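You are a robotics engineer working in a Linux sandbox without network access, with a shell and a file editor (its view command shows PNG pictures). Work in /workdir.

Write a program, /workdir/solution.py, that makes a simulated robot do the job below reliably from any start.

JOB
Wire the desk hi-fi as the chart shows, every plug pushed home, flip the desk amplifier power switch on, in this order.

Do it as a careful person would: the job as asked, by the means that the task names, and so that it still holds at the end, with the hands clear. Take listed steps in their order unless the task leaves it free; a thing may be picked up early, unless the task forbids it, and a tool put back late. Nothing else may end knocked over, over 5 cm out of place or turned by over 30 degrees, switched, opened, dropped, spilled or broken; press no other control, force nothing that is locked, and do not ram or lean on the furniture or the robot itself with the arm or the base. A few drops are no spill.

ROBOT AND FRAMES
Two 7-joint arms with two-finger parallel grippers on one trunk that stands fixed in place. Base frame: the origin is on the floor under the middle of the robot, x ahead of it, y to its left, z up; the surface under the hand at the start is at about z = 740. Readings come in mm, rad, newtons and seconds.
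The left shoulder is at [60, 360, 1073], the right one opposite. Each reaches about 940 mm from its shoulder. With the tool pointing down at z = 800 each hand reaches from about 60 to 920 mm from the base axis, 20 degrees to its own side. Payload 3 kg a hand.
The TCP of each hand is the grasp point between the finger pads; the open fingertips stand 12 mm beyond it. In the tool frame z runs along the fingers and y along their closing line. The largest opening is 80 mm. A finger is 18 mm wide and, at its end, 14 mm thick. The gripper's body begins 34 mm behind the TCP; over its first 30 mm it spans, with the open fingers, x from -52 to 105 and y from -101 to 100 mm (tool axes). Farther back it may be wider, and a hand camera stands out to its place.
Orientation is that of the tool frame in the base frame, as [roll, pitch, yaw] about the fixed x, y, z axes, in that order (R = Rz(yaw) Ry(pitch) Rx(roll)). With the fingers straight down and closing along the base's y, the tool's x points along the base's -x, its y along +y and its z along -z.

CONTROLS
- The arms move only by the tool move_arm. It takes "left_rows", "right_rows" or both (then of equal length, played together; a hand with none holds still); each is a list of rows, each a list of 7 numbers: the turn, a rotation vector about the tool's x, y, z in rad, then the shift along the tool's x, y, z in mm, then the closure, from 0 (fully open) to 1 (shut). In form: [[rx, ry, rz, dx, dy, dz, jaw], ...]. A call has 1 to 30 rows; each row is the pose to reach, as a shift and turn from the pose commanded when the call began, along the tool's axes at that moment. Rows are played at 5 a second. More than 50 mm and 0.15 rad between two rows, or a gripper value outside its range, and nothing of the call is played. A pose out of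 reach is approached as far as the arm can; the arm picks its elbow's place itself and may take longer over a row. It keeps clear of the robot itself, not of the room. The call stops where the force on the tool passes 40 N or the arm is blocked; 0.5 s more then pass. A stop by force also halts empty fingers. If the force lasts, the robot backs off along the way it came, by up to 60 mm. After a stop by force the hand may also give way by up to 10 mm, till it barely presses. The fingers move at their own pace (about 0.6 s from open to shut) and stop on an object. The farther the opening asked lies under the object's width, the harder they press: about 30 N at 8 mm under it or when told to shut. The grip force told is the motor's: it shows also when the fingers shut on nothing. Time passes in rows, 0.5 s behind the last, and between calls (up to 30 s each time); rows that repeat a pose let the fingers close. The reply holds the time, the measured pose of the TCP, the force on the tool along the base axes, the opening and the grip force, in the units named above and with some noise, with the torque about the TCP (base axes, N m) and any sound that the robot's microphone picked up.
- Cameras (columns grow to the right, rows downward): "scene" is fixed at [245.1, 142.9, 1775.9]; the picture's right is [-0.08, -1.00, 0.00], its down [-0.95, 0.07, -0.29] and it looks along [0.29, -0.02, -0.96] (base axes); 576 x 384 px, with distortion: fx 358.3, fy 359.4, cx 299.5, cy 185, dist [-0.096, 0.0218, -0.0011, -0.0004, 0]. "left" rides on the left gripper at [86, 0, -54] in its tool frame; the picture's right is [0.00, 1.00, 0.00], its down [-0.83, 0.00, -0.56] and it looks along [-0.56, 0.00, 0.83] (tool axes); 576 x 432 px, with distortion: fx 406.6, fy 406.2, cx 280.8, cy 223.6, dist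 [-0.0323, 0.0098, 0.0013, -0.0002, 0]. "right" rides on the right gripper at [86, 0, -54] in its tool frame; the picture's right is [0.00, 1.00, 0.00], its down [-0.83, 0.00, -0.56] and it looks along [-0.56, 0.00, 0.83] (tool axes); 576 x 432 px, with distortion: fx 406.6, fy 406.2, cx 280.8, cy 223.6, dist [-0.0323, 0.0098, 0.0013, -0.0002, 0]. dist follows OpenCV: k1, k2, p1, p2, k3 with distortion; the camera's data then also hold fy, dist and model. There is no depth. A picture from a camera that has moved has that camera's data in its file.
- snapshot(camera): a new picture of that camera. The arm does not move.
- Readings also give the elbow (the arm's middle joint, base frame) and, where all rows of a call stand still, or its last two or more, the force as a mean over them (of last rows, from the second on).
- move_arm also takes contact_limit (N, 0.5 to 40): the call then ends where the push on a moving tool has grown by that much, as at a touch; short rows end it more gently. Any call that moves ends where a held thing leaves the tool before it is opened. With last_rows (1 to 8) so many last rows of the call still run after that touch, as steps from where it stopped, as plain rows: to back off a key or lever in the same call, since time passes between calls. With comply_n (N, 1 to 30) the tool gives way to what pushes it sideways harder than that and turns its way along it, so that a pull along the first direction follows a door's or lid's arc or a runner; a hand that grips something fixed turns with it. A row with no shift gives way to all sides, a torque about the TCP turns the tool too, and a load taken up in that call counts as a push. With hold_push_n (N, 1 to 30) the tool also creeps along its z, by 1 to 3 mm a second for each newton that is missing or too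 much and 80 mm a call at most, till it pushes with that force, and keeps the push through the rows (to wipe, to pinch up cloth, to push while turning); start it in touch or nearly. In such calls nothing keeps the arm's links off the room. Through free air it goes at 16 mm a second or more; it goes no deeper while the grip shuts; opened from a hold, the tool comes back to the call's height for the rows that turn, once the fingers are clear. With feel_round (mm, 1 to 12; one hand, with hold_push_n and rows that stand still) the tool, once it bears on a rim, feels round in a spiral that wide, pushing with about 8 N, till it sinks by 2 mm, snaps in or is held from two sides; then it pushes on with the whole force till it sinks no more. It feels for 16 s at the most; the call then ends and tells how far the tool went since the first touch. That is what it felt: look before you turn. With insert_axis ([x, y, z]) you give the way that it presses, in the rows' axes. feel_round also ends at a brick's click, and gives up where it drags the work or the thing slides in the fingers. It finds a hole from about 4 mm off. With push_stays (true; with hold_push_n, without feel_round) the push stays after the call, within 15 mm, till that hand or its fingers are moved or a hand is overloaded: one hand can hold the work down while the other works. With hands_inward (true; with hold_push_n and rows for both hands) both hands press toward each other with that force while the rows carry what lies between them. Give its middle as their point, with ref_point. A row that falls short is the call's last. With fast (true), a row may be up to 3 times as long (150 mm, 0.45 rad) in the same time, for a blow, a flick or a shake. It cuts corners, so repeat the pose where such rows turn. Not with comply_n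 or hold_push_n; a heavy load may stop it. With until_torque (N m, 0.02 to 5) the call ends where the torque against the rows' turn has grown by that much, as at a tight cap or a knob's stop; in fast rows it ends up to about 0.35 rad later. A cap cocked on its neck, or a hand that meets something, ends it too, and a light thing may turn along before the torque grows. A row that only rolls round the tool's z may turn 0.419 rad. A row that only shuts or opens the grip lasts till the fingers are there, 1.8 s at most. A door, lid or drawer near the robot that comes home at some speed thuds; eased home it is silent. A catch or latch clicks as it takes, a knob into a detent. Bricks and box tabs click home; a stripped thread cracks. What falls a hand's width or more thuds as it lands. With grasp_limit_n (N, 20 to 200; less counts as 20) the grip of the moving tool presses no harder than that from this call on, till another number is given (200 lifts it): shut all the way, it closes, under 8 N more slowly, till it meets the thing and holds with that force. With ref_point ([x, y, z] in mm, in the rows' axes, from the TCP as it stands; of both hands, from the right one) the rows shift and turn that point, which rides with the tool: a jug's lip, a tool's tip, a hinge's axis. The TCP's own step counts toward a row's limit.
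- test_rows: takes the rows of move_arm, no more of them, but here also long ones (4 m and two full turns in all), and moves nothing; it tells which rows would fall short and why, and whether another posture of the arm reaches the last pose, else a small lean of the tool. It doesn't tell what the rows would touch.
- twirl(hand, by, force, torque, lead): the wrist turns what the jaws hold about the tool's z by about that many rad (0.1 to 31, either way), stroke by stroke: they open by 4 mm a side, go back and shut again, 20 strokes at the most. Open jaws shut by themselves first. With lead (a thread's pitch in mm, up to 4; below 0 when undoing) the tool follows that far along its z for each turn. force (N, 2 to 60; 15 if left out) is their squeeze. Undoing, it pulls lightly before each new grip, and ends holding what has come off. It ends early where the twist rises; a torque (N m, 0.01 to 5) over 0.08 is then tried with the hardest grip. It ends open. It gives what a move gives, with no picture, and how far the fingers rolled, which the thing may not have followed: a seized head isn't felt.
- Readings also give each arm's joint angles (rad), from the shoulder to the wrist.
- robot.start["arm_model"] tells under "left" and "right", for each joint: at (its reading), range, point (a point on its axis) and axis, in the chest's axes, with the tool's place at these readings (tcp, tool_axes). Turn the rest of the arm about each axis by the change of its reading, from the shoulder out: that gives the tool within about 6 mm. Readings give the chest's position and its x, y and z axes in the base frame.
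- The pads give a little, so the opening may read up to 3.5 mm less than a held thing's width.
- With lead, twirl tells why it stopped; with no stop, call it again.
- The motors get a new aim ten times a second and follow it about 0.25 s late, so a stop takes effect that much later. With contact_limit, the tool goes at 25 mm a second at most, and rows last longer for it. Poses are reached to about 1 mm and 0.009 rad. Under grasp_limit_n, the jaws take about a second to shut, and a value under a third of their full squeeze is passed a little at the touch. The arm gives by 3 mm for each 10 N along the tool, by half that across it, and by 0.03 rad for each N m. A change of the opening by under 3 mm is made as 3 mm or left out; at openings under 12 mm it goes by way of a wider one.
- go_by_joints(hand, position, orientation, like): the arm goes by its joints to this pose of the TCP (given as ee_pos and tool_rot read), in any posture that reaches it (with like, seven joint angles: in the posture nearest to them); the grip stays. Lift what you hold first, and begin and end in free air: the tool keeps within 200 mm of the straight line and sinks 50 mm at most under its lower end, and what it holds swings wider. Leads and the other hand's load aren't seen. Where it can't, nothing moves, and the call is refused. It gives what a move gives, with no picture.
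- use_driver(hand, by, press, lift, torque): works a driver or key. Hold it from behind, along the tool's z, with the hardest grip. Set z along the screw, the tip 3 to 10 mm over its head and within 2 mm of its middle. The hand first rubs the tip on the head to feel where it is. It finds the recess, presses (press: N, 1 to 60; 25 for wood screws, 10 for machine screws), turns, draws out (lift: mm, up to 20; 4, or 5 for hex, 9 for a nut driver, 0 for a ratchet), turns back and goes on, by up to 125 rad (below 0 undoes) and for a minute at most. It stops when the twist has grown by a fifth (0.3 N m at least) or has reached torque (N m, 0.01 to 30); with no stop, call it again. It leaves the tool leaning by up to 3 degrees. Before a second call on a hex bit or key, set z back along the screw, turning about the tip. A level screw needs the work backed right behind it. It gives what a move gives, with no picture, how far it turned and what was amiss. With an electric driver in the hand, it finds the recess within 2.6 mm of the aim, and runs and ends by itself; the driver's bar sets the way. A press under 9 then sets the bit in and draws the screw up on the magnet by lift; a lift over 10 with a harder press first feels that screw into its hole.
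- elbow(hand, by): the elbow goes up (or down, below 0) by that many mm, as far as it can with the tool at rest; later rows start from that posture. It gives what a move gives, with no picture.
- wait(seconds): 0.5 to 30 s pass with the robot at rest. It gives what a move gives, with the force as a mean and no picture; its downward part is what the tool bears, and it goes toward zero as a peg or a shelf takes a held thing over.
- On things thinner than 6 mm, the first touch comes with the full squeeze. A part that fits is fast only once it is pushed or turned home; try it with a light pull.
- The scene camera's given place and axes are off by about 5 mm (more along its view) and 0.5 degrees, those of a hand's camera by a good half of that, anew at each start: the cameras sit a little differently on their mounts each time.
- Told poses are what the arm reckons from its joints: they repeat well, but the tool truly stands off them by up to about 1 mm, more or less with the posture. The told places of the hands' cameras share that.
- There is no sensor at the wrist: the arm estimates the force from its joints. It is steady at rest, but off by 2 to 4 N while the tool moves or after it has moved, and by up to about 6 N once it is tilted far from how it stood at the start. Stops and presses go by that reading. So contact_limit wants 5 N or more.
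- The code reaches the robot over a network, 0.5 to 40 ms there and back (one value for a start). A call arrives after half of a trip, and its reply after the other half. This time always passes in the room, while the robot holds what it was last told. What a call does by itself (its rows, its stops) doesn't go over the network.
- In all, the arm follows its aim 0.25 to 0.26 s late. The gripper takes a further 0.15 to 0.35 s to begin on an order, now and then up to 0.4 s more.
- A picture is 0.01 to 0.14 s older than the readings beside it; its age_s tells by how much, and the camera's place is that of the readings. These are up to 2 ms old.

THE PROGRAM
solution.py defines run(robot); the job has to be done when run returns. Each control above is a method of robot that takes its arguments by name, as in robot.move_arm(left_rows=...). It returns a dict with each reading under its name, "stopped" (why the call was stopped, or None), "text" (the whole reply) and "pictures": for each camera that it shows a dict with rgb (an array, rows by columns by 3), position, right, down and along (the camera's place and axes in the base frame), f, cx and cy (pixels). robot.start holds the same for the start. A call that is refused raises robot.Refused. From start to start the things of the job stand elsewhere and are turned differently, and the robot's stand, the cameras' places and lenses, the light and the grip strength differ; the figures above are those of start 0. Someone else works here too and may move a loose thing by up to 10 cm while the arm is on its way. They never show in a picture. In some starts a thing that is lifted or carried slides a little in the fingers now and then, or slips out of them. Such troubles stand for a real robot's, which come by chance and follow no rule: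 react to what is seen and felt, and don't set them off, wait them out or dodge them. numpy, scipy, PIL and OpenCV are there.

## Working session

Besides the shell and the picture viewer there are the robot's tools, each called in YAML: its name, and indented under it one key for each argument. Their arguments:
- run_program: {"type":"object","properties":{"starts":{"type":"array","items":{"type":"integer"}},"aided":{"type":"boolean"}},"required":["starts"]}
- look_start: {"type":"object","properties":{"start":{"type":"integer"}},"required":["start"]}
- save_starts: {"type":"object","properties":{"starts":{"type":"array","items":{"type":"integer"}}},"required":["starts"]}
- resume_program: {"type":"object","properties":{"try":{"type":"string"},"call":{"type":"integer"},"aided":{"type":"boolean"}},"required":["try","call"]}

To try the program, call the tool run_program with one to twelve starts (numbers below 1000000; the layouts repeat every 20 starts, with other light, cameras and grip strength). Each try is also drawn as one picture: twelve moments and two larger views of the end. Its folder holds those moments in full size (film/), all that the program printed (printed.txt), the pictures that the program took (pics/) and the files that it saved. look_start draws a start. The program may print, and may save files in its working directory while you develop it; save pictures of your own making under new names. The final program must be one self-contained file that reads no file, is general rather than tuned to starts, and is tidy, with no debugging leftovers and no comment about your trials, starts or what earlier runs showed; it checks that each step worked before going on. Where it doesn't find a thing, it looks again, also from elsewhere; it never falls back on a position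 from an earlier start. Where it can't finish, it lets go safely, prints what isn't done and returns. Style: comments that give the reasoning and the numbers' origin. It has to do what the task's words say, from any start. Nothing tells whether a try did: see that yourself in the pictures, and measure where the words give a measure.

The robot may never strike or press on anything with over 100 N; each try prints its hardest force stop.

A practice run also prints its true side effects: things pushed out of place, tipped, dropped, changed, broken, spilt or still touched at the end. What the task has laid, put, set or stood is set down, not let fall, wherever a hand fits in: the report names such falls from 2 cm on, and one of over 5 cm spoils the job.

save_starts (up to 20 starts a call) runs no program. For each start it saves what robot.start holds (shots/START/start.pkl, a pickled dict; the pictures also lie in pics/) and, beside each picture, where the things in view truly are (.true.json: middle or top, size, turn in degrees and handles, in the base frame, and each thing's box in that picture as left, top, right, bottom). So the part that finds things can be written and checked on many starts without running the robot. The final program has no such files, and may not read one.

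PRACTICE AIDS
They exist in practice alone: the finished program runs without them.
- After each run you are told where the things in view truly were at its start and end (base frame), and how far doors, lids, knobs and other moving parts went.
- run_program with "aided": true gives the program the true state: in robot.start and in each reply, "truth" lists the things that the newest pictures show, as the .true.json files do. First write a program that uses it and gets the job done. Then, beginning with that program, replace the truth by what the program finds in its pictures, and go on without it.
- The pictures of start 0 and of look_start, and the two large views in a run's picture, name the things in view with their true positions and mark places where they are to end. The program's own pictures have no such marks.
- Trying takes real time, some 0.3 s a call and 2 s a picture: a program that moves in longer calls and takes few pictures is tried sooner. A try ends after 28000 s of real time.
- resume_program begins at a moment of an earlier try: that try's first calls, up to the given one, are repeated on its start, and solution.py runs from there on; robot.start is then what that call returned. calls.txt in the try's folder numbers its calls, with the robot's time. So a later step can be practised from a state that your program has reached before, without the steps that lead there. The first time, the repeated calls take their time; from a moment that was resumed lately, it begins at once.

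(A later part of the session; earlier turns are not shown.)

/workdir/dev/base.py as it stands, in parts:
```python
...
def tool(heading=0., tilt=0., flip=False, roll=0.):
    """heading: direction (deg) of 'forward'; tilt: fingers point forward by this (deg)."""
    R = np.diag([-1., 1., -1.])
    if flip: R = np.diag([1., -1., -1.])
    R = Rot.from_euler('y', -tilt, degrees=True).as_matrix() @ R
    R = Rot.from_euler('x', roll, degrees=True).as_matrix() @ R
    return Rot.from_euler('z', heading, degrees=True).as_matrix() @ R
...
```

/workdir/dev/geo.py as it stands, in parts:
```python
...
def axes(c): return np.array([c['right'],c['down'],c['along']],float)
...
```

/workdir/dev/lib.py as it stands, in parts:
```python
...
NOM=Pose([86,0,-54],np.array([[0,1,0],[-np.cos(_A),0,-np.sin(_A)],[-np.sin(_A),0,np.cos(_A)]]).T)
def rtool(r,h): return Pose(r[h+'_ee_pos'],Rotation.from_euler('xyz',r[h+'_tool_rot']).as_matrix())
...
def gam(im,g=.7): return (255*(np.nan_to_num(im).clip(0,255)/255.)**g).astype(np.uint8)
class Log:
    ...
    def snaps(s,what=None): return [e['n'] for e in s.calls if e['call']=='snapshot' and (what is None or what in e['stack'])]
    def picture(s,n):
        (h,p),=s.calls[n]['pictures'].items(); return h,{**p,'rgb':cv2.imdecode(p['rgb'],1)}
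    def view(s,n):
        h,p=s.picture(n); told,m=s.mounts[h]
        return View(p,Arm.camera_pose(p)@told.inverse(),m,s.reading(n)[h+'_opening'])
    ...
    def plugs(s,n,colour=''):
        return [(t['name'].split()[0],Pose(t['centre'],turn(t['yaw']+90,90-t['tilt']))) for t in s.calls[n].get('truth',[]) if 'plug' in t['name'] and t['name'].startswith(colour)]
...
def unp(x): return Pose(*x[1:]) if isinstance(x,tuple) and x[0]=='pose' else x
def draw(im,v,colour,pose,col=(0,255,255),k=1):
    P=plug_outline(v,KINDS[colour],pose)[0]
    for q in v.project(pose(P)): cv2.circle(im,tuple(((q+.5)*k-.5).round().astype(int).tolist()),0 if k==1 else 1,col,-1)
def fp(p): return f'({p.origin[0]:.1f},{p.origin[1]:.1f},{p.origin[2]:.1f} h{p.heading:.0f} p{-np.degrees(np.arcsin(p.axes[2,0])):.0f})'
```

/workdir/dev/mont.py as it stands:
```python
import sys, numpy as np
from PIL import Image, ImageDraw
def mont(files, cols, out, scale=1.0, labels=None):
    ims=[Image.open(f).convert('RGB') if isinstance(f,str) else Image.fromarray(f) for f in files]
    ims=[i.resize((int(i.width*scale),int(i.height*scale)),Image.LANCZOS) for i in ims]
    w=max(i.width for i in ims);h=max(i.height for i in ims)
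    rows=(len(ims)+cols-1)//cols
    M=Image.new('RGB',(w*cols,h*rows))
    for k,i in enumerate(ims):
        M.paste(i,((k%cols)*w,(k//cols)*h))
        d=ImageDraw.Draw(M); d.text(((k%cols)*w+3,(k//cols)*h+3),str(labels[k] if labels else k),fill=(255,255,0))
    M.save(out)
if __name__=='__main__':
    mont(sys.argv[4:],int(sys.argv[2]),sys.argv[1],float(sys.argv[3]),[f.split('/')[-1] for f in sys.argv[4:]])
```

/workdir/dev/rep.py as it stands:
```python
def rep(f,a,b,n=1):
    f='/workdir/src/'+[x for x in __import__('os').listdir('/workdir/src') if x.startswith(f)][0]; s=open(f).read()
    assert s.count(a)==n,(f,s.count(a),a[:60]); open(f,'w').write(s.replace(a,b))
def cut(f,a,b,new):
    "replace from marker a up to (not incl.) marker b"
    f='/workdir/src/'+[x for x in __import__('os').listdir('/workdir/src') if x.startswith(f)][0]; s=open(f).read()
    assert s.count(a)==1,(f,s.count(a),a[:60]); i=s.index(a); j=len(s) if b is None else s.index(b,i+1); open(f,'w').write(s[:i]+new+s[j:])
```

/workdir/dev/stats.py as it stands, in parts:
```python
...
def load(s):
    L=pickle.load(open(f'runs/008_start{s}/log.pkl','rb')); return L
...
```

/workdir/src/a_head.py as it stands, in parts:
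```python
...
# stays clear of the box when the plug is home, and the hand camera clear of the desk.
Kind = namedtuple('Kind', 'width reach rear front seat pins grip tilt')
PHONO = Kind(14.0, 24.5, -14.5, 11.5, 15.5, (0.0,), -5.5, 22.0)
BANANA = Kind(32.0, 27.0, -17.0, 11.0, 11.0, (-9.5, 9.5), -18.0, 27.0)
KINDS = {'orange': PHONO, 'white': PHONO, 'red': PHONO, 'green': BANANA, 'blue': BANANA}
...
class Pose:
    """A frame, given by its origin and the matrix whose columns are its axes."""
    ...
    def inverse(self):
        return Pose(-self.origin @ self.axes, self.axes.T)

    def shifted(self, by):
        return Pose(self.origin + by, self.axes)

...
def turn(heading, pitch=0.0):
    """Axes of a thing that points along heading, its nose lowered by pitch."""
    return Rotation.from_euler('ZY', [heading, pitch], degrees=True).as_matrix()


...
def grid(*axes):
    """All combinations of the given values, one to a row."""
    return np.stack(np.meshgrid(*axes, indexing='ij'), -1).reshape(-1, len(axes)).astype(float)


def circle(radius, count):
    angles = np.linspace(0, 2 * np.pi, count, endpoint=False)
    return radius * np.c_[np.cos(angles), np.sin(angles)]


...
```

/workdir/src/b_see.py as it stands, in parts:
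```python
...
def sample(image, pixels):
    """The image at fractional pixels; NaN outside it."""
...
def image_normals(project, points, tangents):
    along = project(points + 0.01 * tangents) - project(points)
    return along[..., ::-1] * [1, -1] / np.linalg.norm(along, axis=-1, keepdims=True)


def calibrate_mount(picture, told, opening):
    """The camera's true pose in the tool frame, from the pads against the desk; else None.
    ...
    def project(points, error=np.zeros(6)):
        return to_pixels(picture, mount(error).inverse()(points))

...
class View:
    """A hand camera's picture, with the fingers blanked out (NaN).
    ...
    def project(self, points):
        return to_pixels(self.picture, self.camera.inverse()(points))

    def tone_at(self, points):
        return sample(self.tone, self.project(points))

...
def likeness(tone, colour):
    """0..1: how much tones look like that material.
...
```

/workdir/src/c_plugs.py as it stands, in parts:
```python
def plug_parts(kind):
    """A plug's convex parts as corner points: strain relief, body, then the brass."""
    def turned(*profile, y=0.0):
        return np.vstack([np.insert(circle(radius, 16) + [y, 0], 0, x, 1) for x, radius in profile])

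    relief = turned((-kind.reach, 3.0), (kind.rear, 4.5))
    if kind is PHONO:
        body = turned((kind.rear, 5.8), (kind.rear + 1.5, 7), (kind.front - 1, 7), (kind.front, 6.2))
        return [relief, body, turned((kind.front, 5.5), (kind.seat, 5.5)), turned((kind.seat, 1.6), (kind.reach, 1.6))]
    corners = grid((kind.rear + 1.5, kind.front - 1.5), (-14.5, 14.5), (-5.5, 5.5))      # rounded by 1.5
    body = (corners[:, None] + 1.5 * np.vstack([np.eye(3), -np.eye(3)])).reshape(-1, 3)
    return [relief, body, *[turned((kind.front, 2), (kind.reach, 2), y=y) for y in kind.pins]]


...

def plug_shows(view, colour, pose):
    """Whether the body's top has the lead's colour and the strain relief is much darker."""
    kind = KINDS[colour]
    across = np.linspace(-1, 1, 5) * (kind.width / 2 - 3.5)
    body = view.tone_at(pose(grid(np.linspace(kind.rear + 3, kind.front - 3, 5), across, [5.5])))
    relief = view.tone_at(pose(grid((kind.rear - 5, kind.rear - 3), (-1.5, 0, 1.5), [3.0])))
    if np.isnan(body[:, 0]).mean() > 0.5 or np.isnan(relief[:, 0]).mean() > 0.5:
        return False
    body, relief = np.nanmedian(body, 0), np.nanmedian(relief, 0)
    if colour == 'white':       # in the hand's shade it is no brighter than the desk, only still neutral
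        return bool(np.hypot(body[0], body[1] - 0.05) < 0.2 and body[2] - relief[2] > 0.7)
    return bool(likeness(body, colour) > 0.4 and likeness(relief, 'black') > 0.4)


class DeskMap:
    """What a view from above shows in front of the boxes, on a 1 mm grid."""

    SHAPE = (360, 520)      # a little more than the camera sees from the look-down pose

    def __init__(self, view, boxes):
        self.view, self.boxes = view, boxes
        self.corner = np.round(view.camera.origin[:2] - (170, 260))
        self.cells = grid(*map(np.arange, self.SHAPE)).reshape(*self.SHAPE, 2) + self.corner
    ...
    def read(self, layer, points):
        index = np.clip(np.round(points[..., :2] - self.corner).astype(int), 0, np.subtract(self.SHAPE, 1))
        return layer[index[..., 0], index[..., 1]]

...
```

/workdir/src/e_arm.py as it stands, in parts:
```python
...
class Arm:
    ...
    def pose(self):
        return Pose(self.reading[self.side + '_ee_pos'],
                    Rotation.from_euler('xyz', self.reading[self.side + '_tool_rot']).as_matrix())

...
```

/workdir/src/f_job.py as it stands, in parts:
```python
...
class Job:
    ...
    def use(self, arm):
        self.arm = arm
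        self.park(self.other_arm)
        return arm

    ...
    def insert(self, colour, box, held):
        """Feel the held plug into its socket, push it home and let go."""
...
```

View /workdir/view/a.png

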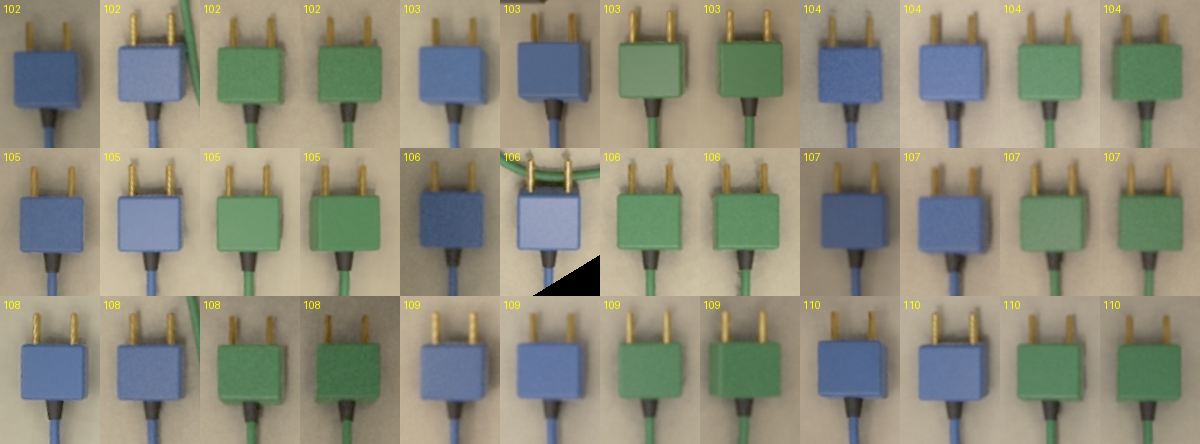

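```bash
cd /workdir && cat > /tmp/e.py <<'E'
exec(open('/workdir/dev/rep.py').read())
rep('c',"relief = turned((-kind.reach, 3.0), (kind.rear, 4.5))","relief = turned((-kind.reach, 2.9), (kind.rear, 4.0))")
rep('c',"body = turned((kind.rear, 5.8), (kind.rear + 1.5, 7), (kind.front - 1, 7), (kind.front, 6.2))",
 "body = turned((kind.rear, 5.5), (kind.rear + 2, 6.9), (kind.front - 1, 6.9), (kind.front, 6.2))")
rep('c',"class DeskMap:",'''def fit_held_plug(view, colour, pose):
    """A held plug's pose, given the one it would have had it lain flat and not slid; else None.

    The pads fix its side and heading, and from behind a slide along its axis hardly shows.
    That leaves the height of each end, which the upper rims of the body tell.
    """
    kind = KINDS[colour]
    arc = circle(1, 36)[2:17]       # the upper half, short of the pads
    rises = np.arange(-9, 9.01, 0.1)

    def rim(x, radius, round_rim=True):
        """For each rise: the rim's pixels, and the colour step outwards across each third of it."""
        section = arc * radius if round_rim else np.c_[arc[:, 0] * (kind.width / 2 - 3), np.full(len(arc), radius)]
        tangents = np.insert(np.gradient(section, axis=0), 0, 0, 1) @ pose.axes.T
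        points = pose(np.insert(section, 0, x, 1))
        normals = image_normals(view.project, points, tangents)
        normals *= np.sign(normals[len(arc) // 2, 1])       # the picture is upside down
        pixels = view.project(points + rises[:, None, None] * pose.axes[:, 2])
        steps = np.nan_to_num(sample(view.rgb, pixels + 1.2 * normals) - sample(view.rgb, pixels - 1.2 * normals))
        return pixels[:, len(arc) // 2, 1], steps.reshape(len(rises), 3, -1, 3).mean(2)

    def strength(steps):
        return np.sqrt(np.linalg.norm(steps, axis=-1) + 1).mean(1)

    rear_x, front_x = kind.rear + (2 if kind is PHONO else 0.5), kind.front - 1
    _, relief = rim(kind.rear, 4.0)
    rear_rows, rear = rim(rear_x, 6.9, kind is PHONO)
    front_rows, front = rim(front_x, 6.9, kind is PHONO)
    relief = strength(relief * (relief.max(-1, keepdims=True) > 0))       # black lies inside it
    i = (relief + 0.5 * strength(rear)).argmax()
    end = pose.shifted(rises[i] * pose.axes[:, 2])
    ring = view.tone_at(end(np.insert(arc[3:-3] * 5.3, 0, kind.rear, 1)))
    core = view.tone_at(end(np.insert(arc[3:-3] * 3.5, 0, kind.rear - 3, 1)))
    if not has_colours(colour, ring, core):
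        return None
    # A plug that points well down hides its front rim; it then counts as a faint edge.
    shown = np.where(front_rows > rear_rows[i] + 3.5, strength(front), 0)
    shown[front_rows < rear_rows[i] + 3.5] = 1.9
    j = (shown - 0.02 * rises ** 2).argmax()
    slope = (rises[j] - rises[i]) / (front_x - rear_x)
    return pose @ Pose([0, 0, rises[i] - slope * rear_x], turn(0, -np.degrees(np.arcsin(slope))))


class DeskMap:''')
cut('c','def plug_shows','def fit_held_plug','''def has_colours(colour, body, relief):
    """Whether the first tones have the lead's colour and the second are a black strain relief's."""
    if np.isnan(body[:, 0]).mean() > 0.5 or np.isnan(relief[:, 0]).mean() > 0.5:
        return False
    body, relief = np.nanmedian(body, 0), np.nanmedian(relief, 0)
    if colour == 'white':       # in the hand's shade it is no brighter than the desk, only still neutral
        return bool(np.hypot(body[0], body[1] - 0.05) < 0.2 and body[2] - relief[2] > 0.7)
    return bool(likeness(body, colour) > 0.4 and likeness(relief, 'black') > 0.4)


def plug_shows(view, colour, pose):
    kind = KINDS[colour]
    across = np.linspace(-1, 1, 5) * (kind.width / 2 - 3.5)
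    body = view.tone_at(pose(grid(np.linspace(kind.rear + 3, kind.front - 3, 5), across, [5.5])))
    relief = view.tone_at(pose(grid((kind.rear - 5, kind.rear - 3), (-1.5, 0, 1.5), [3.0])))
    return has_colours(colour, body, relief)


''')
E
python3 /tmp/e.py; cat > /tmp/h.py <<'E'
exec(open('/workdir/dev/lib.py').read())
ims=[];lab=[]
for run in sys.argv[1:]:
  L=Log(run)
  for n in L.snaps('measure_hold'):
    ev=[e for e in L.events if e['event']=='take' and e['n']<=n][-1]; col=ev['args'][0]; held=unp(ev['out'][0])
    v=L.view(n); prior=v.tool@held
    T=[q for c,q in L.plugs(n,col) if np.linalg.norm(q.origin-prior.origin)<15]
    if not T: continue
    t=T[0]; tp=-np.degrees(np.arcsin(t.axes[2,0])); pp=-np.degrees(np.arcsin(prior.axes[2,0]))
    f=fit_held_plug(v,col,prior)
    s=f'{run[-4:]} {n} {col[:3]} true dx,dz {prior.inverse()(t.origin)[[0,2]].round(1)} dp {tp-pp:.0f} | '
    if f: s+=f'fit dz {prior.inverse()(f.origin)[2]:.1f} dp {-np.degrees(np.arcsin(f.axes[2,0]))-pp:.1f}'
    print(s)
E
python3 /tmp/h.py 009_start4 009_start10
```

```text
art4 24 ora true dx,dz [ 1.9 -0.7] dp -0 | fit dz -1.3 dp 0.2
art4 45 ora true dx,dz [2.5 0.4] dp 3 | fit dz -0.6 dp 3.0
art4 66 ora true dx,dz [ 3.2 -0.3] dp 2 | fit dz -0.5 dp 2.7
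art4 94 ora true dx,dz [ 3.1 -0.6] dp -0 | fit dz -1.1 dp 0.0
art4 115 ora true dx,dz [3.6 0.3] dp 2 | fit dz -0.5 dp 2.7
art4 136 ora true dx,dz [3.5 0.2] dp 2 | fit dz -0.2 dp 1.7
art4 161 ora true dx,dz [ 4.2 -0.6] dp -0 | fit dz -1.2 dp 0.5
art4 185 ora true dx,dz [2.8 0.4] dp -0 | fit dz -1.2 dp 0.0
art4 209 whi true dx,dz [2.3 0.6] dp -0 | fit dz -1.0 dp 0.0
art4 238 whi true dx,dz [1.9 0.3] dp 0 | fit dz -0.6 dp 0.0
art4 261 whi true dx,dz [3.8 0.2] dp -0 | fit dz -1.8 dp 0.2
art4 286 whi true dx,dz [ 2.9 -0.1] dp 0 | fit dz -3.9 dp 10.5
art4 311 whi true dx,dz [ 3.1 -0.1] dp 0 | fit dz -1.4 dp 0.7
art4 336 whi true dx,dz [4.4 0.6] dp 0 | fit dz -1.0 dp 1.0
art4 361 whi true dx,dz [3.1 0.1] dp 0 | fit dz -1.3 dp 1.2
art4 387 red true dx,dz [0.6 0.4] dp -1 | fit dz -0.6 dp -0.2
art4 462 red true dx,dz [ 4.3 -0.8] dp -0 | 
art4 483 red true dx,dz [ 4.1 -0.1] dp -1 | 
art4 504 red true dx,dz [ 4.1 -0.5] dp 0 | fit dz -2.0 dp 0.7
art4 542 red true dx,dz [ 3.9 -0.2] dp 2 | fit dz -1.5 dp 3.2
art4 563 red true dx,dz [1.9 1.1] dp 6 | fit dz -0.9 dp 6.5
rt10 24 ora true dx,dz [ 0.3 -0.8] dp -0 | fit dz -3.3 dp 10.8
rt10 45 ora true dx,dz [-2.   1.2] dp 9 | fit dz 1.4 dp 8.5
rt10 81 ora true dx,dz [-0.6 -0.5] dp -0 | fit dz -0.7 dp -0.2
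rt10 102 ora true dx,dz [ 0.8 -0.5] dp -0 | fit dz -0.7 dp -0.2
rt10 123 ora true dx,dz [ 0.2 -0.6] dp -0 | fit dz -0.5 dp -0.2
rt10 144 ora true dx,dz [-0.2 -0.5] dp -0 | fit dz -0.8 dp 0.0
rt10 165 ora true dx,dz [ 1.2 -0.3] dp -0 | fit dz -3.2 dp 11.0
rt10 186 ora true dx,dz [0.7 1.1] dp 8 | fit dz 1.0 dp 8.2
rt10 219 whi true dx,dz [1.  0.2] dp 0 | fit dz -0.2 dp -0.5
rt10 244 whi true dx,dz [ 0.9 -0.5] dp -0 | fit dz -0.3 dp -0.2
rt10 274 red true dx,dz [ 1.  -0.3] dp -0 | fit dz 0.0 dp -0.5
rt10 297 red true dx,dz [0.  0.2] dp -0 | 
rt10 318 red true dx,dz [ 0.3 -0.7] dp 0 | 
rt10 339 red true dx,dz [ 0.3 -0.1] dp -0 | 
rt10 360 red true dx,dz [0.8 0.2] dp 0 | 
rt10 381 red true dx,dz [0.2 0.2] dp 1 | 
rt10 402 red true dx,dz [0.6 0.2] dp 0 | 
rt10 423 red true dx,dz [0.9 0. ] dp -0 | 
rt10 444 red true dx,dz [-0. -0.] dp -0 | 
rt10 465 red true dx,dz [ 0.4 -0.1] dp 0 | 
rt10 486 red true dx,dz [ 1.  -0.1] dp 1 | 
rt10 507 red true dx,dz [ 0.7 -0.6] dp 0 | 
```

```bash
cd /workdir && cat > /tmp/e.py <<'E'
exec(open('/workdir/dev/rep.py').read())
rep('c',"""    shown = np.where(front_rows > rear_rows[i] + 3.5, strength(front), 0)
    shown[front_rows < rear_rows[i] + 3.5] = 1.9
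""","""    shown = np.where(front_rows > rear_rows[i] + 3.5, strength(front), 1.5)
    DBG.append((shown,rises[i],front_rows-rear_rows[i]))
""")
E
python3 /tmp/e.py; cat > /tmp/b.py <<'E'
DBG=[]
exec(open('/workdir/dev/lib.py').read())
import matplotlib; matplotlib.use('Agg'); import matplotlib.pyplot as plt
fig,ax=plt.subplots(3,4,figsize=(14,8)); ax=ax.ravel(); k=0
for run,ns in (('009_start4',(24,209,286,336,563,387)),('009_start10',(24,45,165,186,219,244))):
  L=Log(run)
  for n in ns:
    ev=[e for e in L.events if e['event']=='take' and e['n']<=n][-1]; col=ev['args'][0]; held=unp(ev['out'][0])
    v=L.view(n); prior=v.tool@held
    fit_held_plug(v,col,prior); s,r,d=DBG[-1]; ax[k].plot(np.arange(-9,9.01,.1),s); ax[k].set_title(f'{n} {col} rear {r:.1f}'); ax[k].set_ylim(1,5); k+=1
plt.tight_layout(); plt.savefig('view/a.png',dpi=70)
E
python3 /tmp/b.py
```

```text
Traceback (most recent call last):
  File "/tmp/b.py", line 3, in <module>
    import matplotlib; matplotlib.use('Agg'); import matplotlib.pyplot as plt
    ^^^^^^^^^^^^^^^^^
ModuleNotFoundError: No module named 'matplotlib'
```

View /workdir/view/a.png

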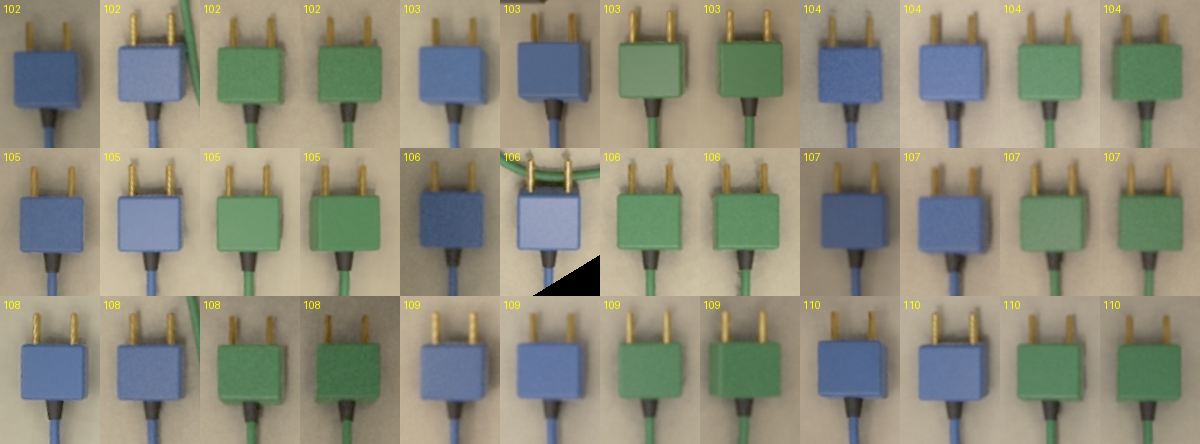

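```bash
cd /workdir && cat > /tmp/b.py <<'E'
DBG=[]
exec(open('/workdir/dev/lib.py').read())
np.set_printoptions(linewidth=220,precision=1)
print(np.arange(-9,9.01,.1)[20:120:4])
for run,ns in (('009_start4',(24,209,286,336,563,387)),('009_start10',(24,45,165,186,219,244))):
  L=Log(run)
  for n in ns:
    ev=[e for e in L.events if e['event']=='take' and e['n']<=n][-1]; col=ev['args'][0]; held=unp(ev['out'][0])
    v=L.view(n); prior=v.tool@held
    fit_held_plug(v,col,prior); s,r,d=DBG[-1]; print(s[20:120:4],n,col,round(r,1))
E
python3 /tmp/b.py
```

```text
[-7.  -6.6 -6.2 -5.8 -5.4 -5.  -4.6 -4.2 -3.8 -3.4 -3.  -2.6 -2.2 -1.8 -1.4 -1.  -0.6 -0.2  0.2  0.6  1.   1.4  1.8  2.2  2.6]
[1.5 1.5 1.5 3.8 2.8 2.6 2.7 2.6 2.7 2.6 2.  2.  2.4 3.2 3.8 3.5 2.8 2.6 2.5 2.3 2.2 2.2 2.  1.8 1.7] 24 orange -1.2
[1.5 1.5 1.5 1.5 4.1 3.5 3.2 3.  2.9 2.9 2.6 1.7 1.6 2.1 4.  5.  3.9 2.4 2.3 2.3 2.1 2.1 2.  1.7 1.6] 209 white -1.0
[1.5 1.5 3.7 3.8 3.5 3.1 2.6 2.1 2.3 2.4 2.1 2.5 2.7 2.8 2.9 2.3 2.2 2.2 2.2 2.2 2.3 2.4 2.3 2.  1.9] 286 white -1.6
[1.5 1.5 1.5 1.5 3.3 2.9 2.7 2.8 2.4 2.4 2.6 2.2 2.4 3.5 4.9 4.6 3.  2.2 2.  2.2 2.1 2.1 2.1 2.  1.9] 336 white -0.8
[1.5 1.5 1.5 1.5 1.5 1.5 1.5 1.5 1.5 2.3 2.3 2.7 3.1 2.9 2.5 2.3 2.2 2.2 2.2 2.4 2.3 2.2 1.8 1.8 1.8] 563 red 0.5
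[1.5 1.5 1.5 1.5 1.5 1.5 1.5 1.5 2.4 2.3 2.4 2.3 1.8 1.9 2.5 3.2 3.5 3.  2.2 2.  2.  1.9 1.6 1.6 1.8] 387 red -0.7
[1.5 1.5 1.5 1.5 1.5 4.4 3.3 2.9 2.8 2.8 2.7 2.5 1.8 1.8 3.  3.9 3.7 2.7 2.2 2.  2.1 2.1 1.8 1.7 1.7] 24 orange -1.0
[1.5 1.5 1.5 1.5 1.5 1.5 1.5 1.5 1.5 1.5 1.5 1.5 1.5 1.5 1.5 1.5 1.5 3.6 2.8 2.5 2.4 2.6 2.5 2.2 2. ] 45 orange 3.2
[1.5 1.5 1.5 1.5 1.5 4.6 4.2 3.4 2.8 2.7 2.7 2.4 2.1 2.  2.4 3.4 3.6 2.9 2.5 3.3 3.3 3.2 3.  2.7 2.2] 165 orange -0.8
[1.5 1.5 1.5 1.5 1.5 1.5 1.5 1.5 1.5 1.5 1.5 1.5 1.5 1.5 1.5 1.5 1.5 3.2 2.4 2.5 2.5 2.1 2.2 2.2 1.9] 186 orange 2.8
[1.5 1.5 1.5 1.5 1.5 1.5 5.3 4.7 3.5 3.1 3.  2.9 2.5 2.  2.1 1.9 4.7 6.8 5.8 3.  1.8 2.1 2.1 1.9 1.5] 219 white -0.3
[1.5 1.5 1.5 1.5 1.5 1.5 3.2 3.  2.9 3.  2.5 2.2 2.7 2.4 1.6 3.8 5.5 5.7 4.5 3.1 2.4 2.2 2.4 2.4 2.4] 244 white -0.4
```

```bash
cd /workdir && cat > /tmp/e.py <<'E'
exec(open('/workdir/dev/rep.py').read())
cut('c',"    # A plug that points well down hides","class DeskMap",'''    # The top mirrors the room in soft streaks, so the front rim is told by its sharpness. On a
    # plug that points well down it hides behind the rear one; that counts as a faint edge.
    front = strength(front)
    sharpness = front - (np.roll(front, 8) + np.roll(front, -8)) / 2
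    j = (np.where(front_rows > rear_rows[i] + 4, sharpness, 0.3) - 0.02 * rises ** 2).argmax()
    slope = (rises[j] - rises[i]) / (front_x - rear_x)
    # The lower end lay on the desk, which is known better than camera and arm measure (1.5).
    error = np.clip(min(rises[i], rises[j]), -1.5, 1.0)
    return pose @ Pose([0, 0, rises[i] - slope * rear_x - error], turn(0, -np.degrees(np.arcsin(slope))))


''')
E
python3 /tmp/e.py; python3 /tmp/h.py 009_start4 009_start10 | grep fit; python3 - <<'E'
import pickle,glob
for r in ('006_start0','007_start0'):
    L=pickle.load(open(f'/workdir/runs/{r}/log.pkl','rb')); print(r,len(L),[(e[0],e[1]) for e in L][:40])
E
ls runs/007_start0/pics
```

```text
art4 24 ora true dx,dz [ 1.9 -0.7] dp -0 | fit dz 0.1 dp 0.5
art4 45 ora true dx,dz [2.5 0.4] dp 3 | fit dz 0.5 dp 3.0
art4 66 ora true dx,dz [ 3.2 -0.3] dp 2 | fit dz 0.5 dp 2.7
art4 94 ora true dx,dz [ 3.1 -0.6] dp -0 | fit dz 0.0 dp 0.0
art4 115 ora true dx,dz [3.6 0.3] dp 2 | fit dz 0.5 dp 2.7
art4 136 ora true dx,dz [3.5 0.2] dp 2 | fit dz 0.5 dp 2.7
art4 161 ora true dx,dz [ 4.2 -0.6] dp -0 | fit dz 0.1 dp 0.5
art4 185 ora true dx,dz [2.8 0.4] dp -0 | fit dz 0.0 dp 0.0
art4 209 whi true dx,dz [2.3 0.6] dp -0 | fit dz 0.0 dp 0.0
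art4 238 whi true dx,dz [1.9 0.3] dp 0 | fit dz 0.0 dp 0.0
art4 261 whi true dx,dz [3.8 0.2] dp -0 | fit dz -0.2 dp 0.0
art4 286 whi true dx,dz [ 2.9 -0.1] dp 0 | fit dz -0.1 dp 0.0
art4 311 whi true dx,dz [ 3.1 -0.1] dp 0 | fit dz 0.1 dp 0.7
art4 336 whi true dx,dz [4.4 0.6] dp 0 | fit dz 0.2 dp 1.0
art4 361 whi true dx,dz [3.1 0.1] dp 0 | fit dz 0.2 dp 1.2
art4 387 red true dx,dz [0.6 0.4] dp -1 | fit dz 0.0 dp 0.0
art4 504 red true dx,dz [ 4.1 -0.5] dp 0 | fit dz -0.5 dp 0.7
art4 542 red true dx,dz [ 3.9 -0.2] dp 2 | fit dz 0.0 dp 3.0
art4 563 red true dx,dz [1.9 1.1] dp 6 | fit dz 0.6 dp 6.5
rt10 24 ora true dx,dz [ 0.3 -0.8] dp -0 | fit dz 0.1 dp -0.2
rt10 45 ora true dx,dz [-2.   1.2] dp 9 | fit dz 1.6 dp 8.5
rt10 81 ora true dx,dz [-0.6 -0.5] dp -0 | fit dz 0.1 dp -0.2
rt10 102 ora true dx,dz [ 0.8 -0.5] dp -0 | fit dz 0.0 dp 0.0
rt10 123 ora true dx,dz [ 0.2 -0.6] dp -0 | fit dz 0.1 dp -0.2
rt10 144 ora true dx,dz [-0.2 -0.5] dp -0 | fit dz 0.0 dp 0.0
rt10 165 ora true dx,dz [ 1.2 -0.3] dp -0 | fit dz 0.0 dp 0.0
rt10 186 ora true dx,dz [0.7 1.1] dp 8 | fit dz 3.0 dp -5.5
rt10 219 whi true dx,dz [1.  0.2] dp 0 | fit dz 0.1 dp -0.5
rt10 244 whi true dx,dz [ 0.9 -0.5] dp -0 | fit dz 0.0 dp 0.0
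rt10 274 red true dx,dz [ 1.  -0.3] dp -0 | fit dz 0.1 dp -0.2
006_start0 14 [('', 'right'), ('', 'right'), ('', 'right'), ('', 'right'), ('', 'right'), ('', 'right'), ('', 'right'), ('', 'right'), ('', 'right'), ('', 'right'), ('', 'right'), ('', 'right'), ('', 'right'), ('', 'right')]
007_start0 12 [('grip', 'right'), ('lift', 'right'), ('pre', 'right'), ('in', 'right'), ('top', 'right'), ('grip', 'right'), ('top', 'right'), ('grip', 'right'), ('top', 'right'), ('amp', 'right'), ('amp', 'right'), ('amp', 'right')]
000_left.json
000_left.png
000_right.json
000_right.png
000_scene.json
000_scene.png
172_right.json
172_right.png
174_right.json
174_right.png
178_right.json
178_right.png
180_right.json
180_right.png
185_right.json
185_right.png
195_right.json
195_right.png
200_right.json
200_right.png
210_right.json
210_right.png
215_right.json
215_right.png
217_right.json
217_right.png
219_right.json
219_right.png
221_right.json
221_right.png
```

```bash
cd /workdir && cat > /tmp/e.py <<'E'
exec(open('/workdir/dev/rep.py').read())
rep('c',"return np.sqrt(np.linalg.norm(steps, axis=-1) + 1).mean(1)","return np.sqrt(np.linalg.norm(steps, axis=-1) + 1)")
rep('c',"i = (relief + 0.5 * strength(rear)).argmax()","i = (relief + 0.5 * strength(rear)).mean(1).argmax()")
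rep('c',"sharpness = front - (np.roll(front, 8) + np.roll(front, -8)) / 2","sharpness = np.median(front - (np.roll(front, 8, 0) + np.roll(front, -8, 0)) / 2, 1)")
E
python3 /tmp/e.py; python3 /tmp/h.py 009_start4 009_start10 | grep fit | awk '{print $2,$(NF-7),$(NF-6),$(NF-2),$NF}' | tr '\n' ';'; python3 dev/mont.py view/a.png 2 1.2 runs/007_start0/pics/{172,174,178,180}_right.png
```

```text
24 dp -0 0.1 0.7;45 dp 3 0.5 2.7;66 dp 2 -0.5 9.5;94 dp -0 0.0 0.0;115 dp 2 0.5 3.0;136 dp 2 0.5 2.5;161 dp -0 0.1 0.5;185 dp -0 0.1 -0.2;209 dp -0 0.0 0.2;238 dp 0 0.0 0.0;261 dp -0 -0.3 0.5;286 dp 0 -0.2 0.5;311 dp 0 0.1 1.0;336 dp 0 0.2 1.0;361 dp 0 0.2 1.0;387 dp -1 0.1 -0.2;504 dp 0 -0.5 1.0;542 dp 2 -0.1 3.5;563 dp 6 0.4 7.2;24 dp -0 0.1 -0.2;45 dp 9 1.3 4.2;81 dp -0 0.1 -0.2;102 dp -0 0.0 0.2;123 dp -0 0.1 -0.2;144 dp -0 0.0 0.2;165 dp -0 0.0 0.2;186 dp 8 2.9 -5.0;219 dp 0 0.1 -0.5;244 dp -0 0.1 0.5;274 dp -0 0.0 0.0;
```

View /workdir/view/a.png

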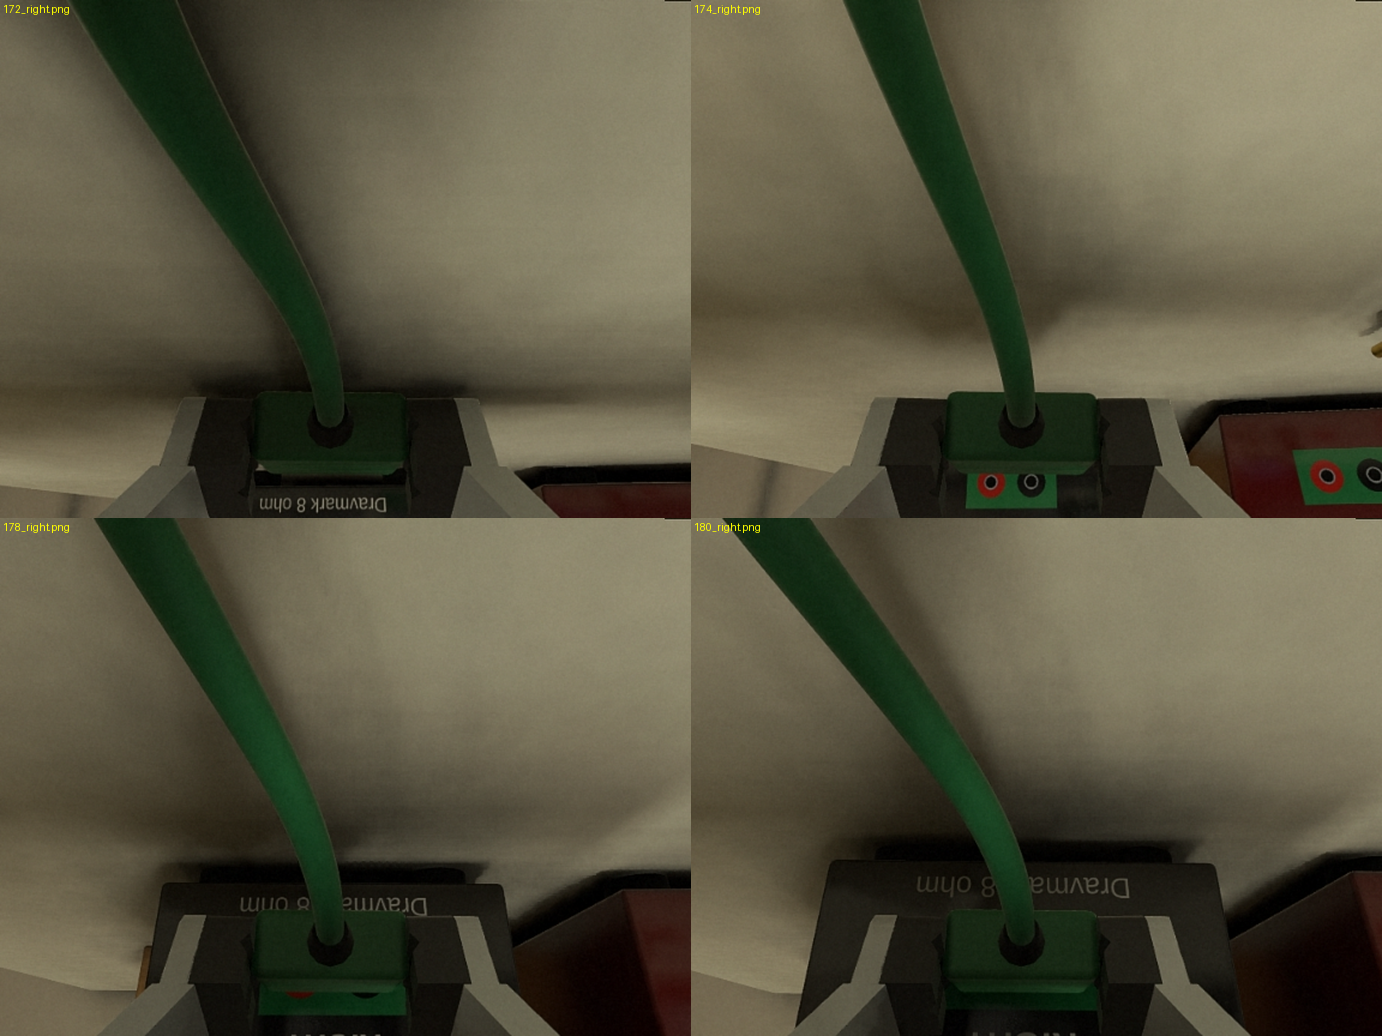

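```bash
cd /workdir && cat > /tmp/e.py <<'E'
exec(open('/workdir/dev/rep.py').read())
cut('c',"def fit_held_plug","class DeskMap",'''def fit_held_plug(view, colour, pose):
    """A held plug's pose, given the one it has if it lay flat and has not slid; else None.

    The pads fix its side and heading, and from behind a slide along its axis hardly shows.
    That leaves its height and pitch, which the upper halves of four rims tell.
    """
    kind = KINDS[colour]
    arc = circle(1, 36)[3:16]
    rises = np.arange(-14, 14.01, 0.1)

    def rim(x, section, brighter=0):
        """For each rise: how sharp a step (of that sign, going outwards) lies there, and its row."""
        points = pose(np.insert(section, 0, x, 1))
        normals = image_normals(view.project, points, np.insert(np.gradient(section, axis=0), 0, 0, 1) @ pose.axes.T)
        normals *= np.sign(normals[len(arc) // 2, 1])       # the picture is upside down
        pixels = view.project(points + rises[:, None, None] * pose.axes[:, 2])
        steps = np.nan_to_num(sample(view.rgb, pixels + 1.2 * normals) - sample(view.rgb, pixels - 1.2 * normals))
        size = np.sqrt(1 + np.linalg.norm(np.clip(brighter * steps.mean(1), 0, None) if brighter else steps.mean(1), axis=1))
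        # The glossy top mirrors the room in soft streaks, which must not count.
        sharpness = size - (np.roll(size, 9) + np.roll(size, -9)) / 2
        at = middles + slopes * x
        return np.interp(at, rises, sharpness), np.interp(at, rises, pixels[:, len(arc) // 2, 1])

    middles, slopes = grid(np.arange(-7, 7.01, 0.1), np.arange(-0.35, 0.351, 0.005)).T
    top = arc * 6.9 if kind is PHONO else np.c_[arc[:, 0] * 13, np.full(len(arc), 6.9)]
    cord, _ = rim(-kind.reach, arc * kind.cord, -1)
    relief, _ = rim(kind.rear, arc * 4.0, 1)
    rear, rear_row = rim(kind.rear + (2 if kind is PHONO else 0.5), top)
    front, front_row = rim(kind.front - 1, top)
    front[front_row < rear_row + 4] = 0.5        # hidden behind the rear rim, if the plug points down
    best = (cord + relief + rear + front - 0.05 * middles ** 2 - 10 * slopes ** 2).argmax()
    middle, slope = middles[best], slopes[best]
    seen = pose @ Pose([0, 0, middle], turn(0, -np.degrees(np.arctan(slope))))
    face = view.tone_at(seen(np.insert(arc[2:-2] * 5.3, 0, kind.rear, 1)))
    black = view.tone_at(seen(np.insert(arc[2:-2] * 3.5, 0, kind.rear - 3, 1)))
    if not has_colours(colour, face, black):
        return None
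    # Its lower end lay on the desk, which is known better than camera and arm measure (to 1.5).
    return seen.shifted(-np.clip(middle + min(slope * kind.rear, slope * kind.front), -1.5, 1.0) * pose.axes[:, 2])


''')
rep('a',"'width reach rear front seat pins grip tilt'","'width reach rear front seat pins cord grip tilt'")
rep('a',"(0.0,), -5.5","(0.0,), 2.0, -5.5")
rep('a',"(-9.5, 9.5), -18.0","(-9.5, 9.5), 2.4, -18.0")
E
python3 /tmp/e.py; python3 /tmp/h.py 009_start4 009_start10 | grep fit | awk '{print $2,$(NF-7),$(NF-6),$(NF-2),$NF}' | tr '\n' ';'; cat > /tmp/b.py <<'E'
exec(open('/workdir/dev/lib.py').read())
L=pickle.load(open('runs/007_start0/log.pkl','rb'))
C=pickle.load(open('runs/005_start0/log.pkl','rb'))
m=[calibrate_mount(r['pictures'][h],NOM,r[h+'_opening']) for t,h,r in C if t[0]=='o' and h=='right' and r[h+'_opening']>70][0]
ims=[]
for t,h,r in L[:4]:
    T=rtool(r,h); v=View(r['pictures'][h],T,m,r[h+'_opening'])
    P=[Pose(x['centre'],turn(x['yaw']+90,90-x['tilt'])) for x in r['truth'] if 'green banana' in x['name']]
    P=min(P,key=lambda p:np.linalg.norm(p.origin-T.origin)); f=fit_held_plug(v,'green',P)
    print(t,fp(P),f and fp(f))
    k=4; I=cv2.resize(gam(r['pictures'][h]['rgb'],.5),None,fx=k,fy=k,interpolation=cv2.INTER_CUBIC); draw(I,v,'green',f or P,k=k); ims.append(I[1200:1700,750:1450])
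mont(ims,2,'view/a.png',1)
E
python3 /tmp/b.py
```

```text
24 dp -0 -1.2 5.4;45 dp 3 0.2 6.0;66 dp 2 0.2 6.0;94 dp -0 -0.6 4.3;115 dp 2 0.3 5.4;136 dp 2 0.2 6.0;161 dp -0 -0.9 5.1;185 dp -0 -0.7 4.0;209 dp -0 -0.5 3.7;238 dp 0 0.1 0.6;261 dp -0 -1.3 4.9;286 dp 0 -1.3 4.9;311 dp 0 -0.9 4.9;336 dp 0 -0.7 5.4;361 dp 0 -1.1 6.0;387 dp -1 0.1 0.6;504 dp 0 -1.3 4.6;542 dp 2 -0.5 5.1;563 dp 6 0.3 7.1;24 dp -0 -0.6 4.3;45 dp 9 2.0 10.8;81 dp -0 0.2 0.9;102 dp -0 -0.6 4.9;123 dp -0 0.1 0.6;144 dp -0 0.2 0.9;165 dp -0 -0.0 3.1;186 dp 8 1.8 10.2;219 dp 0 0.0 -0.0;244 dp -0 0.0 4.3;274 dp -0 0.0 -0.0;grip (522.0,-240.0,747.0 h-10 p0) (522.0,-240.0,750.2 h-10 p-11)
lift (522.0,-239.0,777.0 h-10 p0) (522.0,-239.0,777.3 h-10 p-1)
pre (611.0,-268.0,776.0 h1 p-0) (611.0,-268.0,776.6 h1 p-2)
in (633.0,-267.0,776.0 h1 p1) (633.0,-267.0,776.1 h1 p2)
```

View /workdir/view/a.png

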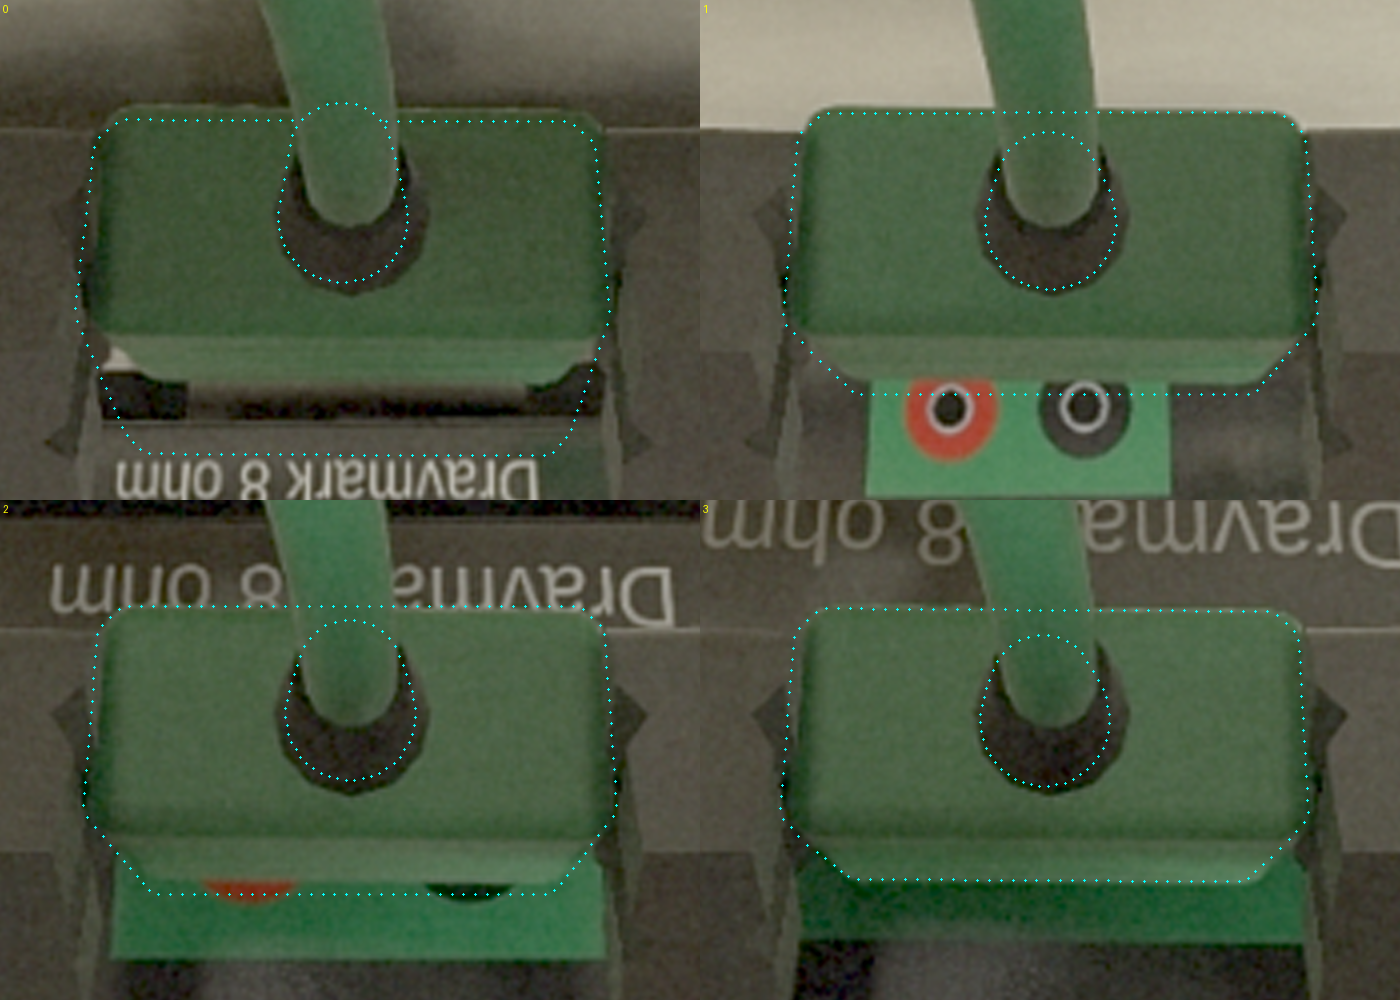

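```bash
cd /workdir && cat > /tmp/rims.py <<'E'
exec(open('/workdir/dev/lib.py').read())
np.set_printoptions(linewidth=200,precision=2,suppress=True)
def peaks(view,colour,pose,rims):
    arc=circle(1,36)[3:16]; rises=np.arange(-4,4.01,.05); out=[]; base=0
    for k,(x,sec,sg) in enumerate(rims):
        points = pose(np.insert(sec, 0, x, 1))
        normals = image_normals(view.project, points, np.insert(np.gradient(sec, axis=0), 0, 0, 1) @ pose.axes.T)
        normals *= np.sign(normals[6, 1])
        pixels = view.project(points + rises[:, None, None] * pose.axes[:, 2])
        st = np.nan_to_num(sample(view.rgb, pixels + 1.2 * normals) - sample(view.rgb, pixels - 1.2 * normals)).mean(1)
        size=np.linalg.norm(np.clip(sg*st,0,None) if sg else st,axis=1)
        if k: size[abs(rises-base)>1.5]=0
        r=rises[size.argmax()]
        if not k: base=r
        out+=[r-base if k else r,size.max()]
    return out
arc=circle(1,36)[3:16]; R={}
for run in sys.argv[1:]:
  L=Log(run)
  for n in L.snaps('measure_hold'):
    ev=[e for e in L.events if e['event']=='take' and e['n']<=n][-1]; col=ev['args'][0]; held=unp(ev['out'][0])
    v=L.view(n); prior=v.tool@held
    T=[q for c,q in L.plugs(n,col) if np.linalg.norm(q.origin-prior.origin)<15]
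    if not T: continue
    t=T[0]; tp=-np.degrees(np.arcsin(t.axes[2,0])); pp=-np.degrees(np.arcsin(prior.axes[2,0]))
    P=prior@Pose(prior.inverse()(t.origin)*[1,0,1],turn(0,tp-pp)); k=KINDS[col]
    if not fit_held_plug(v,col,prior): continue
    top=arc*6.9 if k is PHONO else np.c_[arc[:,0]*13,np.full(13,6.9)]
    R.setdefault((k is PHONO,run,L.picture(n)[0]),[]).append(peaks(v,col,P,[(k.rear,arc*(4 if k is PHONO else 4.7),1),(-k.reach,arc*k.cord,-1),(k.rear+(2 if k is PHONO else .5),top,0),(k.front-1,top,0)]))
for k,r in R.items(): print(k,len(r),np.median(r,0),np.std(r,0)[::2])
E
python3 /tmp/rims.py 009_start4 009_start10
```

```text
(True, '009_start4', 'left') 17 [-2.05 85.9   0.55 49.5  -0.2  24.9  -0.05 15.09] [0.56 0.1  0.08 0.12]
(True, '009_start4', 'right') 2 [-1.2  62.73  0.55 36.38 -0.1  21.35 -0.02 17.93] [0.15 0.1  0.05 0.17]
(True, '009_start10', 'left') 9 [-0.2  78.84  0.5  55.22 -0.2  25.39  0.   23.68] [0.3  0.08 0.08 0.3 ]
(True, '009_start10', 'right') 2 [-0.   80.71  0.32 43.88 -0.17 23.44  0.07 26.86] [0.05 0.32 0.02 0.02]
```

```bash
cd /workdir && cat > /tmp/b.py <<'E'
import sys; sys.argv=['x']
exec(open('/tmp/rims.py').read())
L=pickle.load(open('runs/007_start0/log.pkl','rb'))
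C=pickle.load(open('runs/005_start0/log.pkl','rb'))
m=[calibrate_mount(r['pictures'][h],NOM,r[h+'_opening']) for t,h,r in C if t[0]=='o' and h=='right' and r[h+'_opening']>70][0]
k=BANANA
for t,h,r in L[:4]:
    T=rtool(r,h); v=View(r['pictures'][h],T,m,r[h+'_opening'])
    P=[Pose(x['centre'],turn(x['yaw']+90,90-x['tilt'])) for x in r['truth'] if 'green banana' in x['name']]
    P=min(P,key=lambda p:np.linalg.norm(p.origin-T.origin)); top=np.c_[arc[:,0]*13,np.full(13,6.9)]
    print(np.array(peaks(v,'green',P,[(k.rear,arc*4.7,1),(-k.reach,arc*k.cord,-1),(k.rear+.5,top,0),(k.front-1,top,0),(k.rear+1,top*[1,-1],0)])))
E
python3 /tmp/b.py
```

```text
[-0.05 10.72  0.   13.08  0.1  14.97  0.55 21.16 -0.05 11.58]
[-0.45 21.88  0.25 28.37  0.15 16.87  0.65  9.81  0.3  79.48]
[ 0.05 27.46  0.2  20.51  0.2  14.89  0.1  25.44  0.4  16.42]
[ 0.05 21.71  0.15  9.76  0.25 11.62  0.15 26.81 -0.1  12.13]
```

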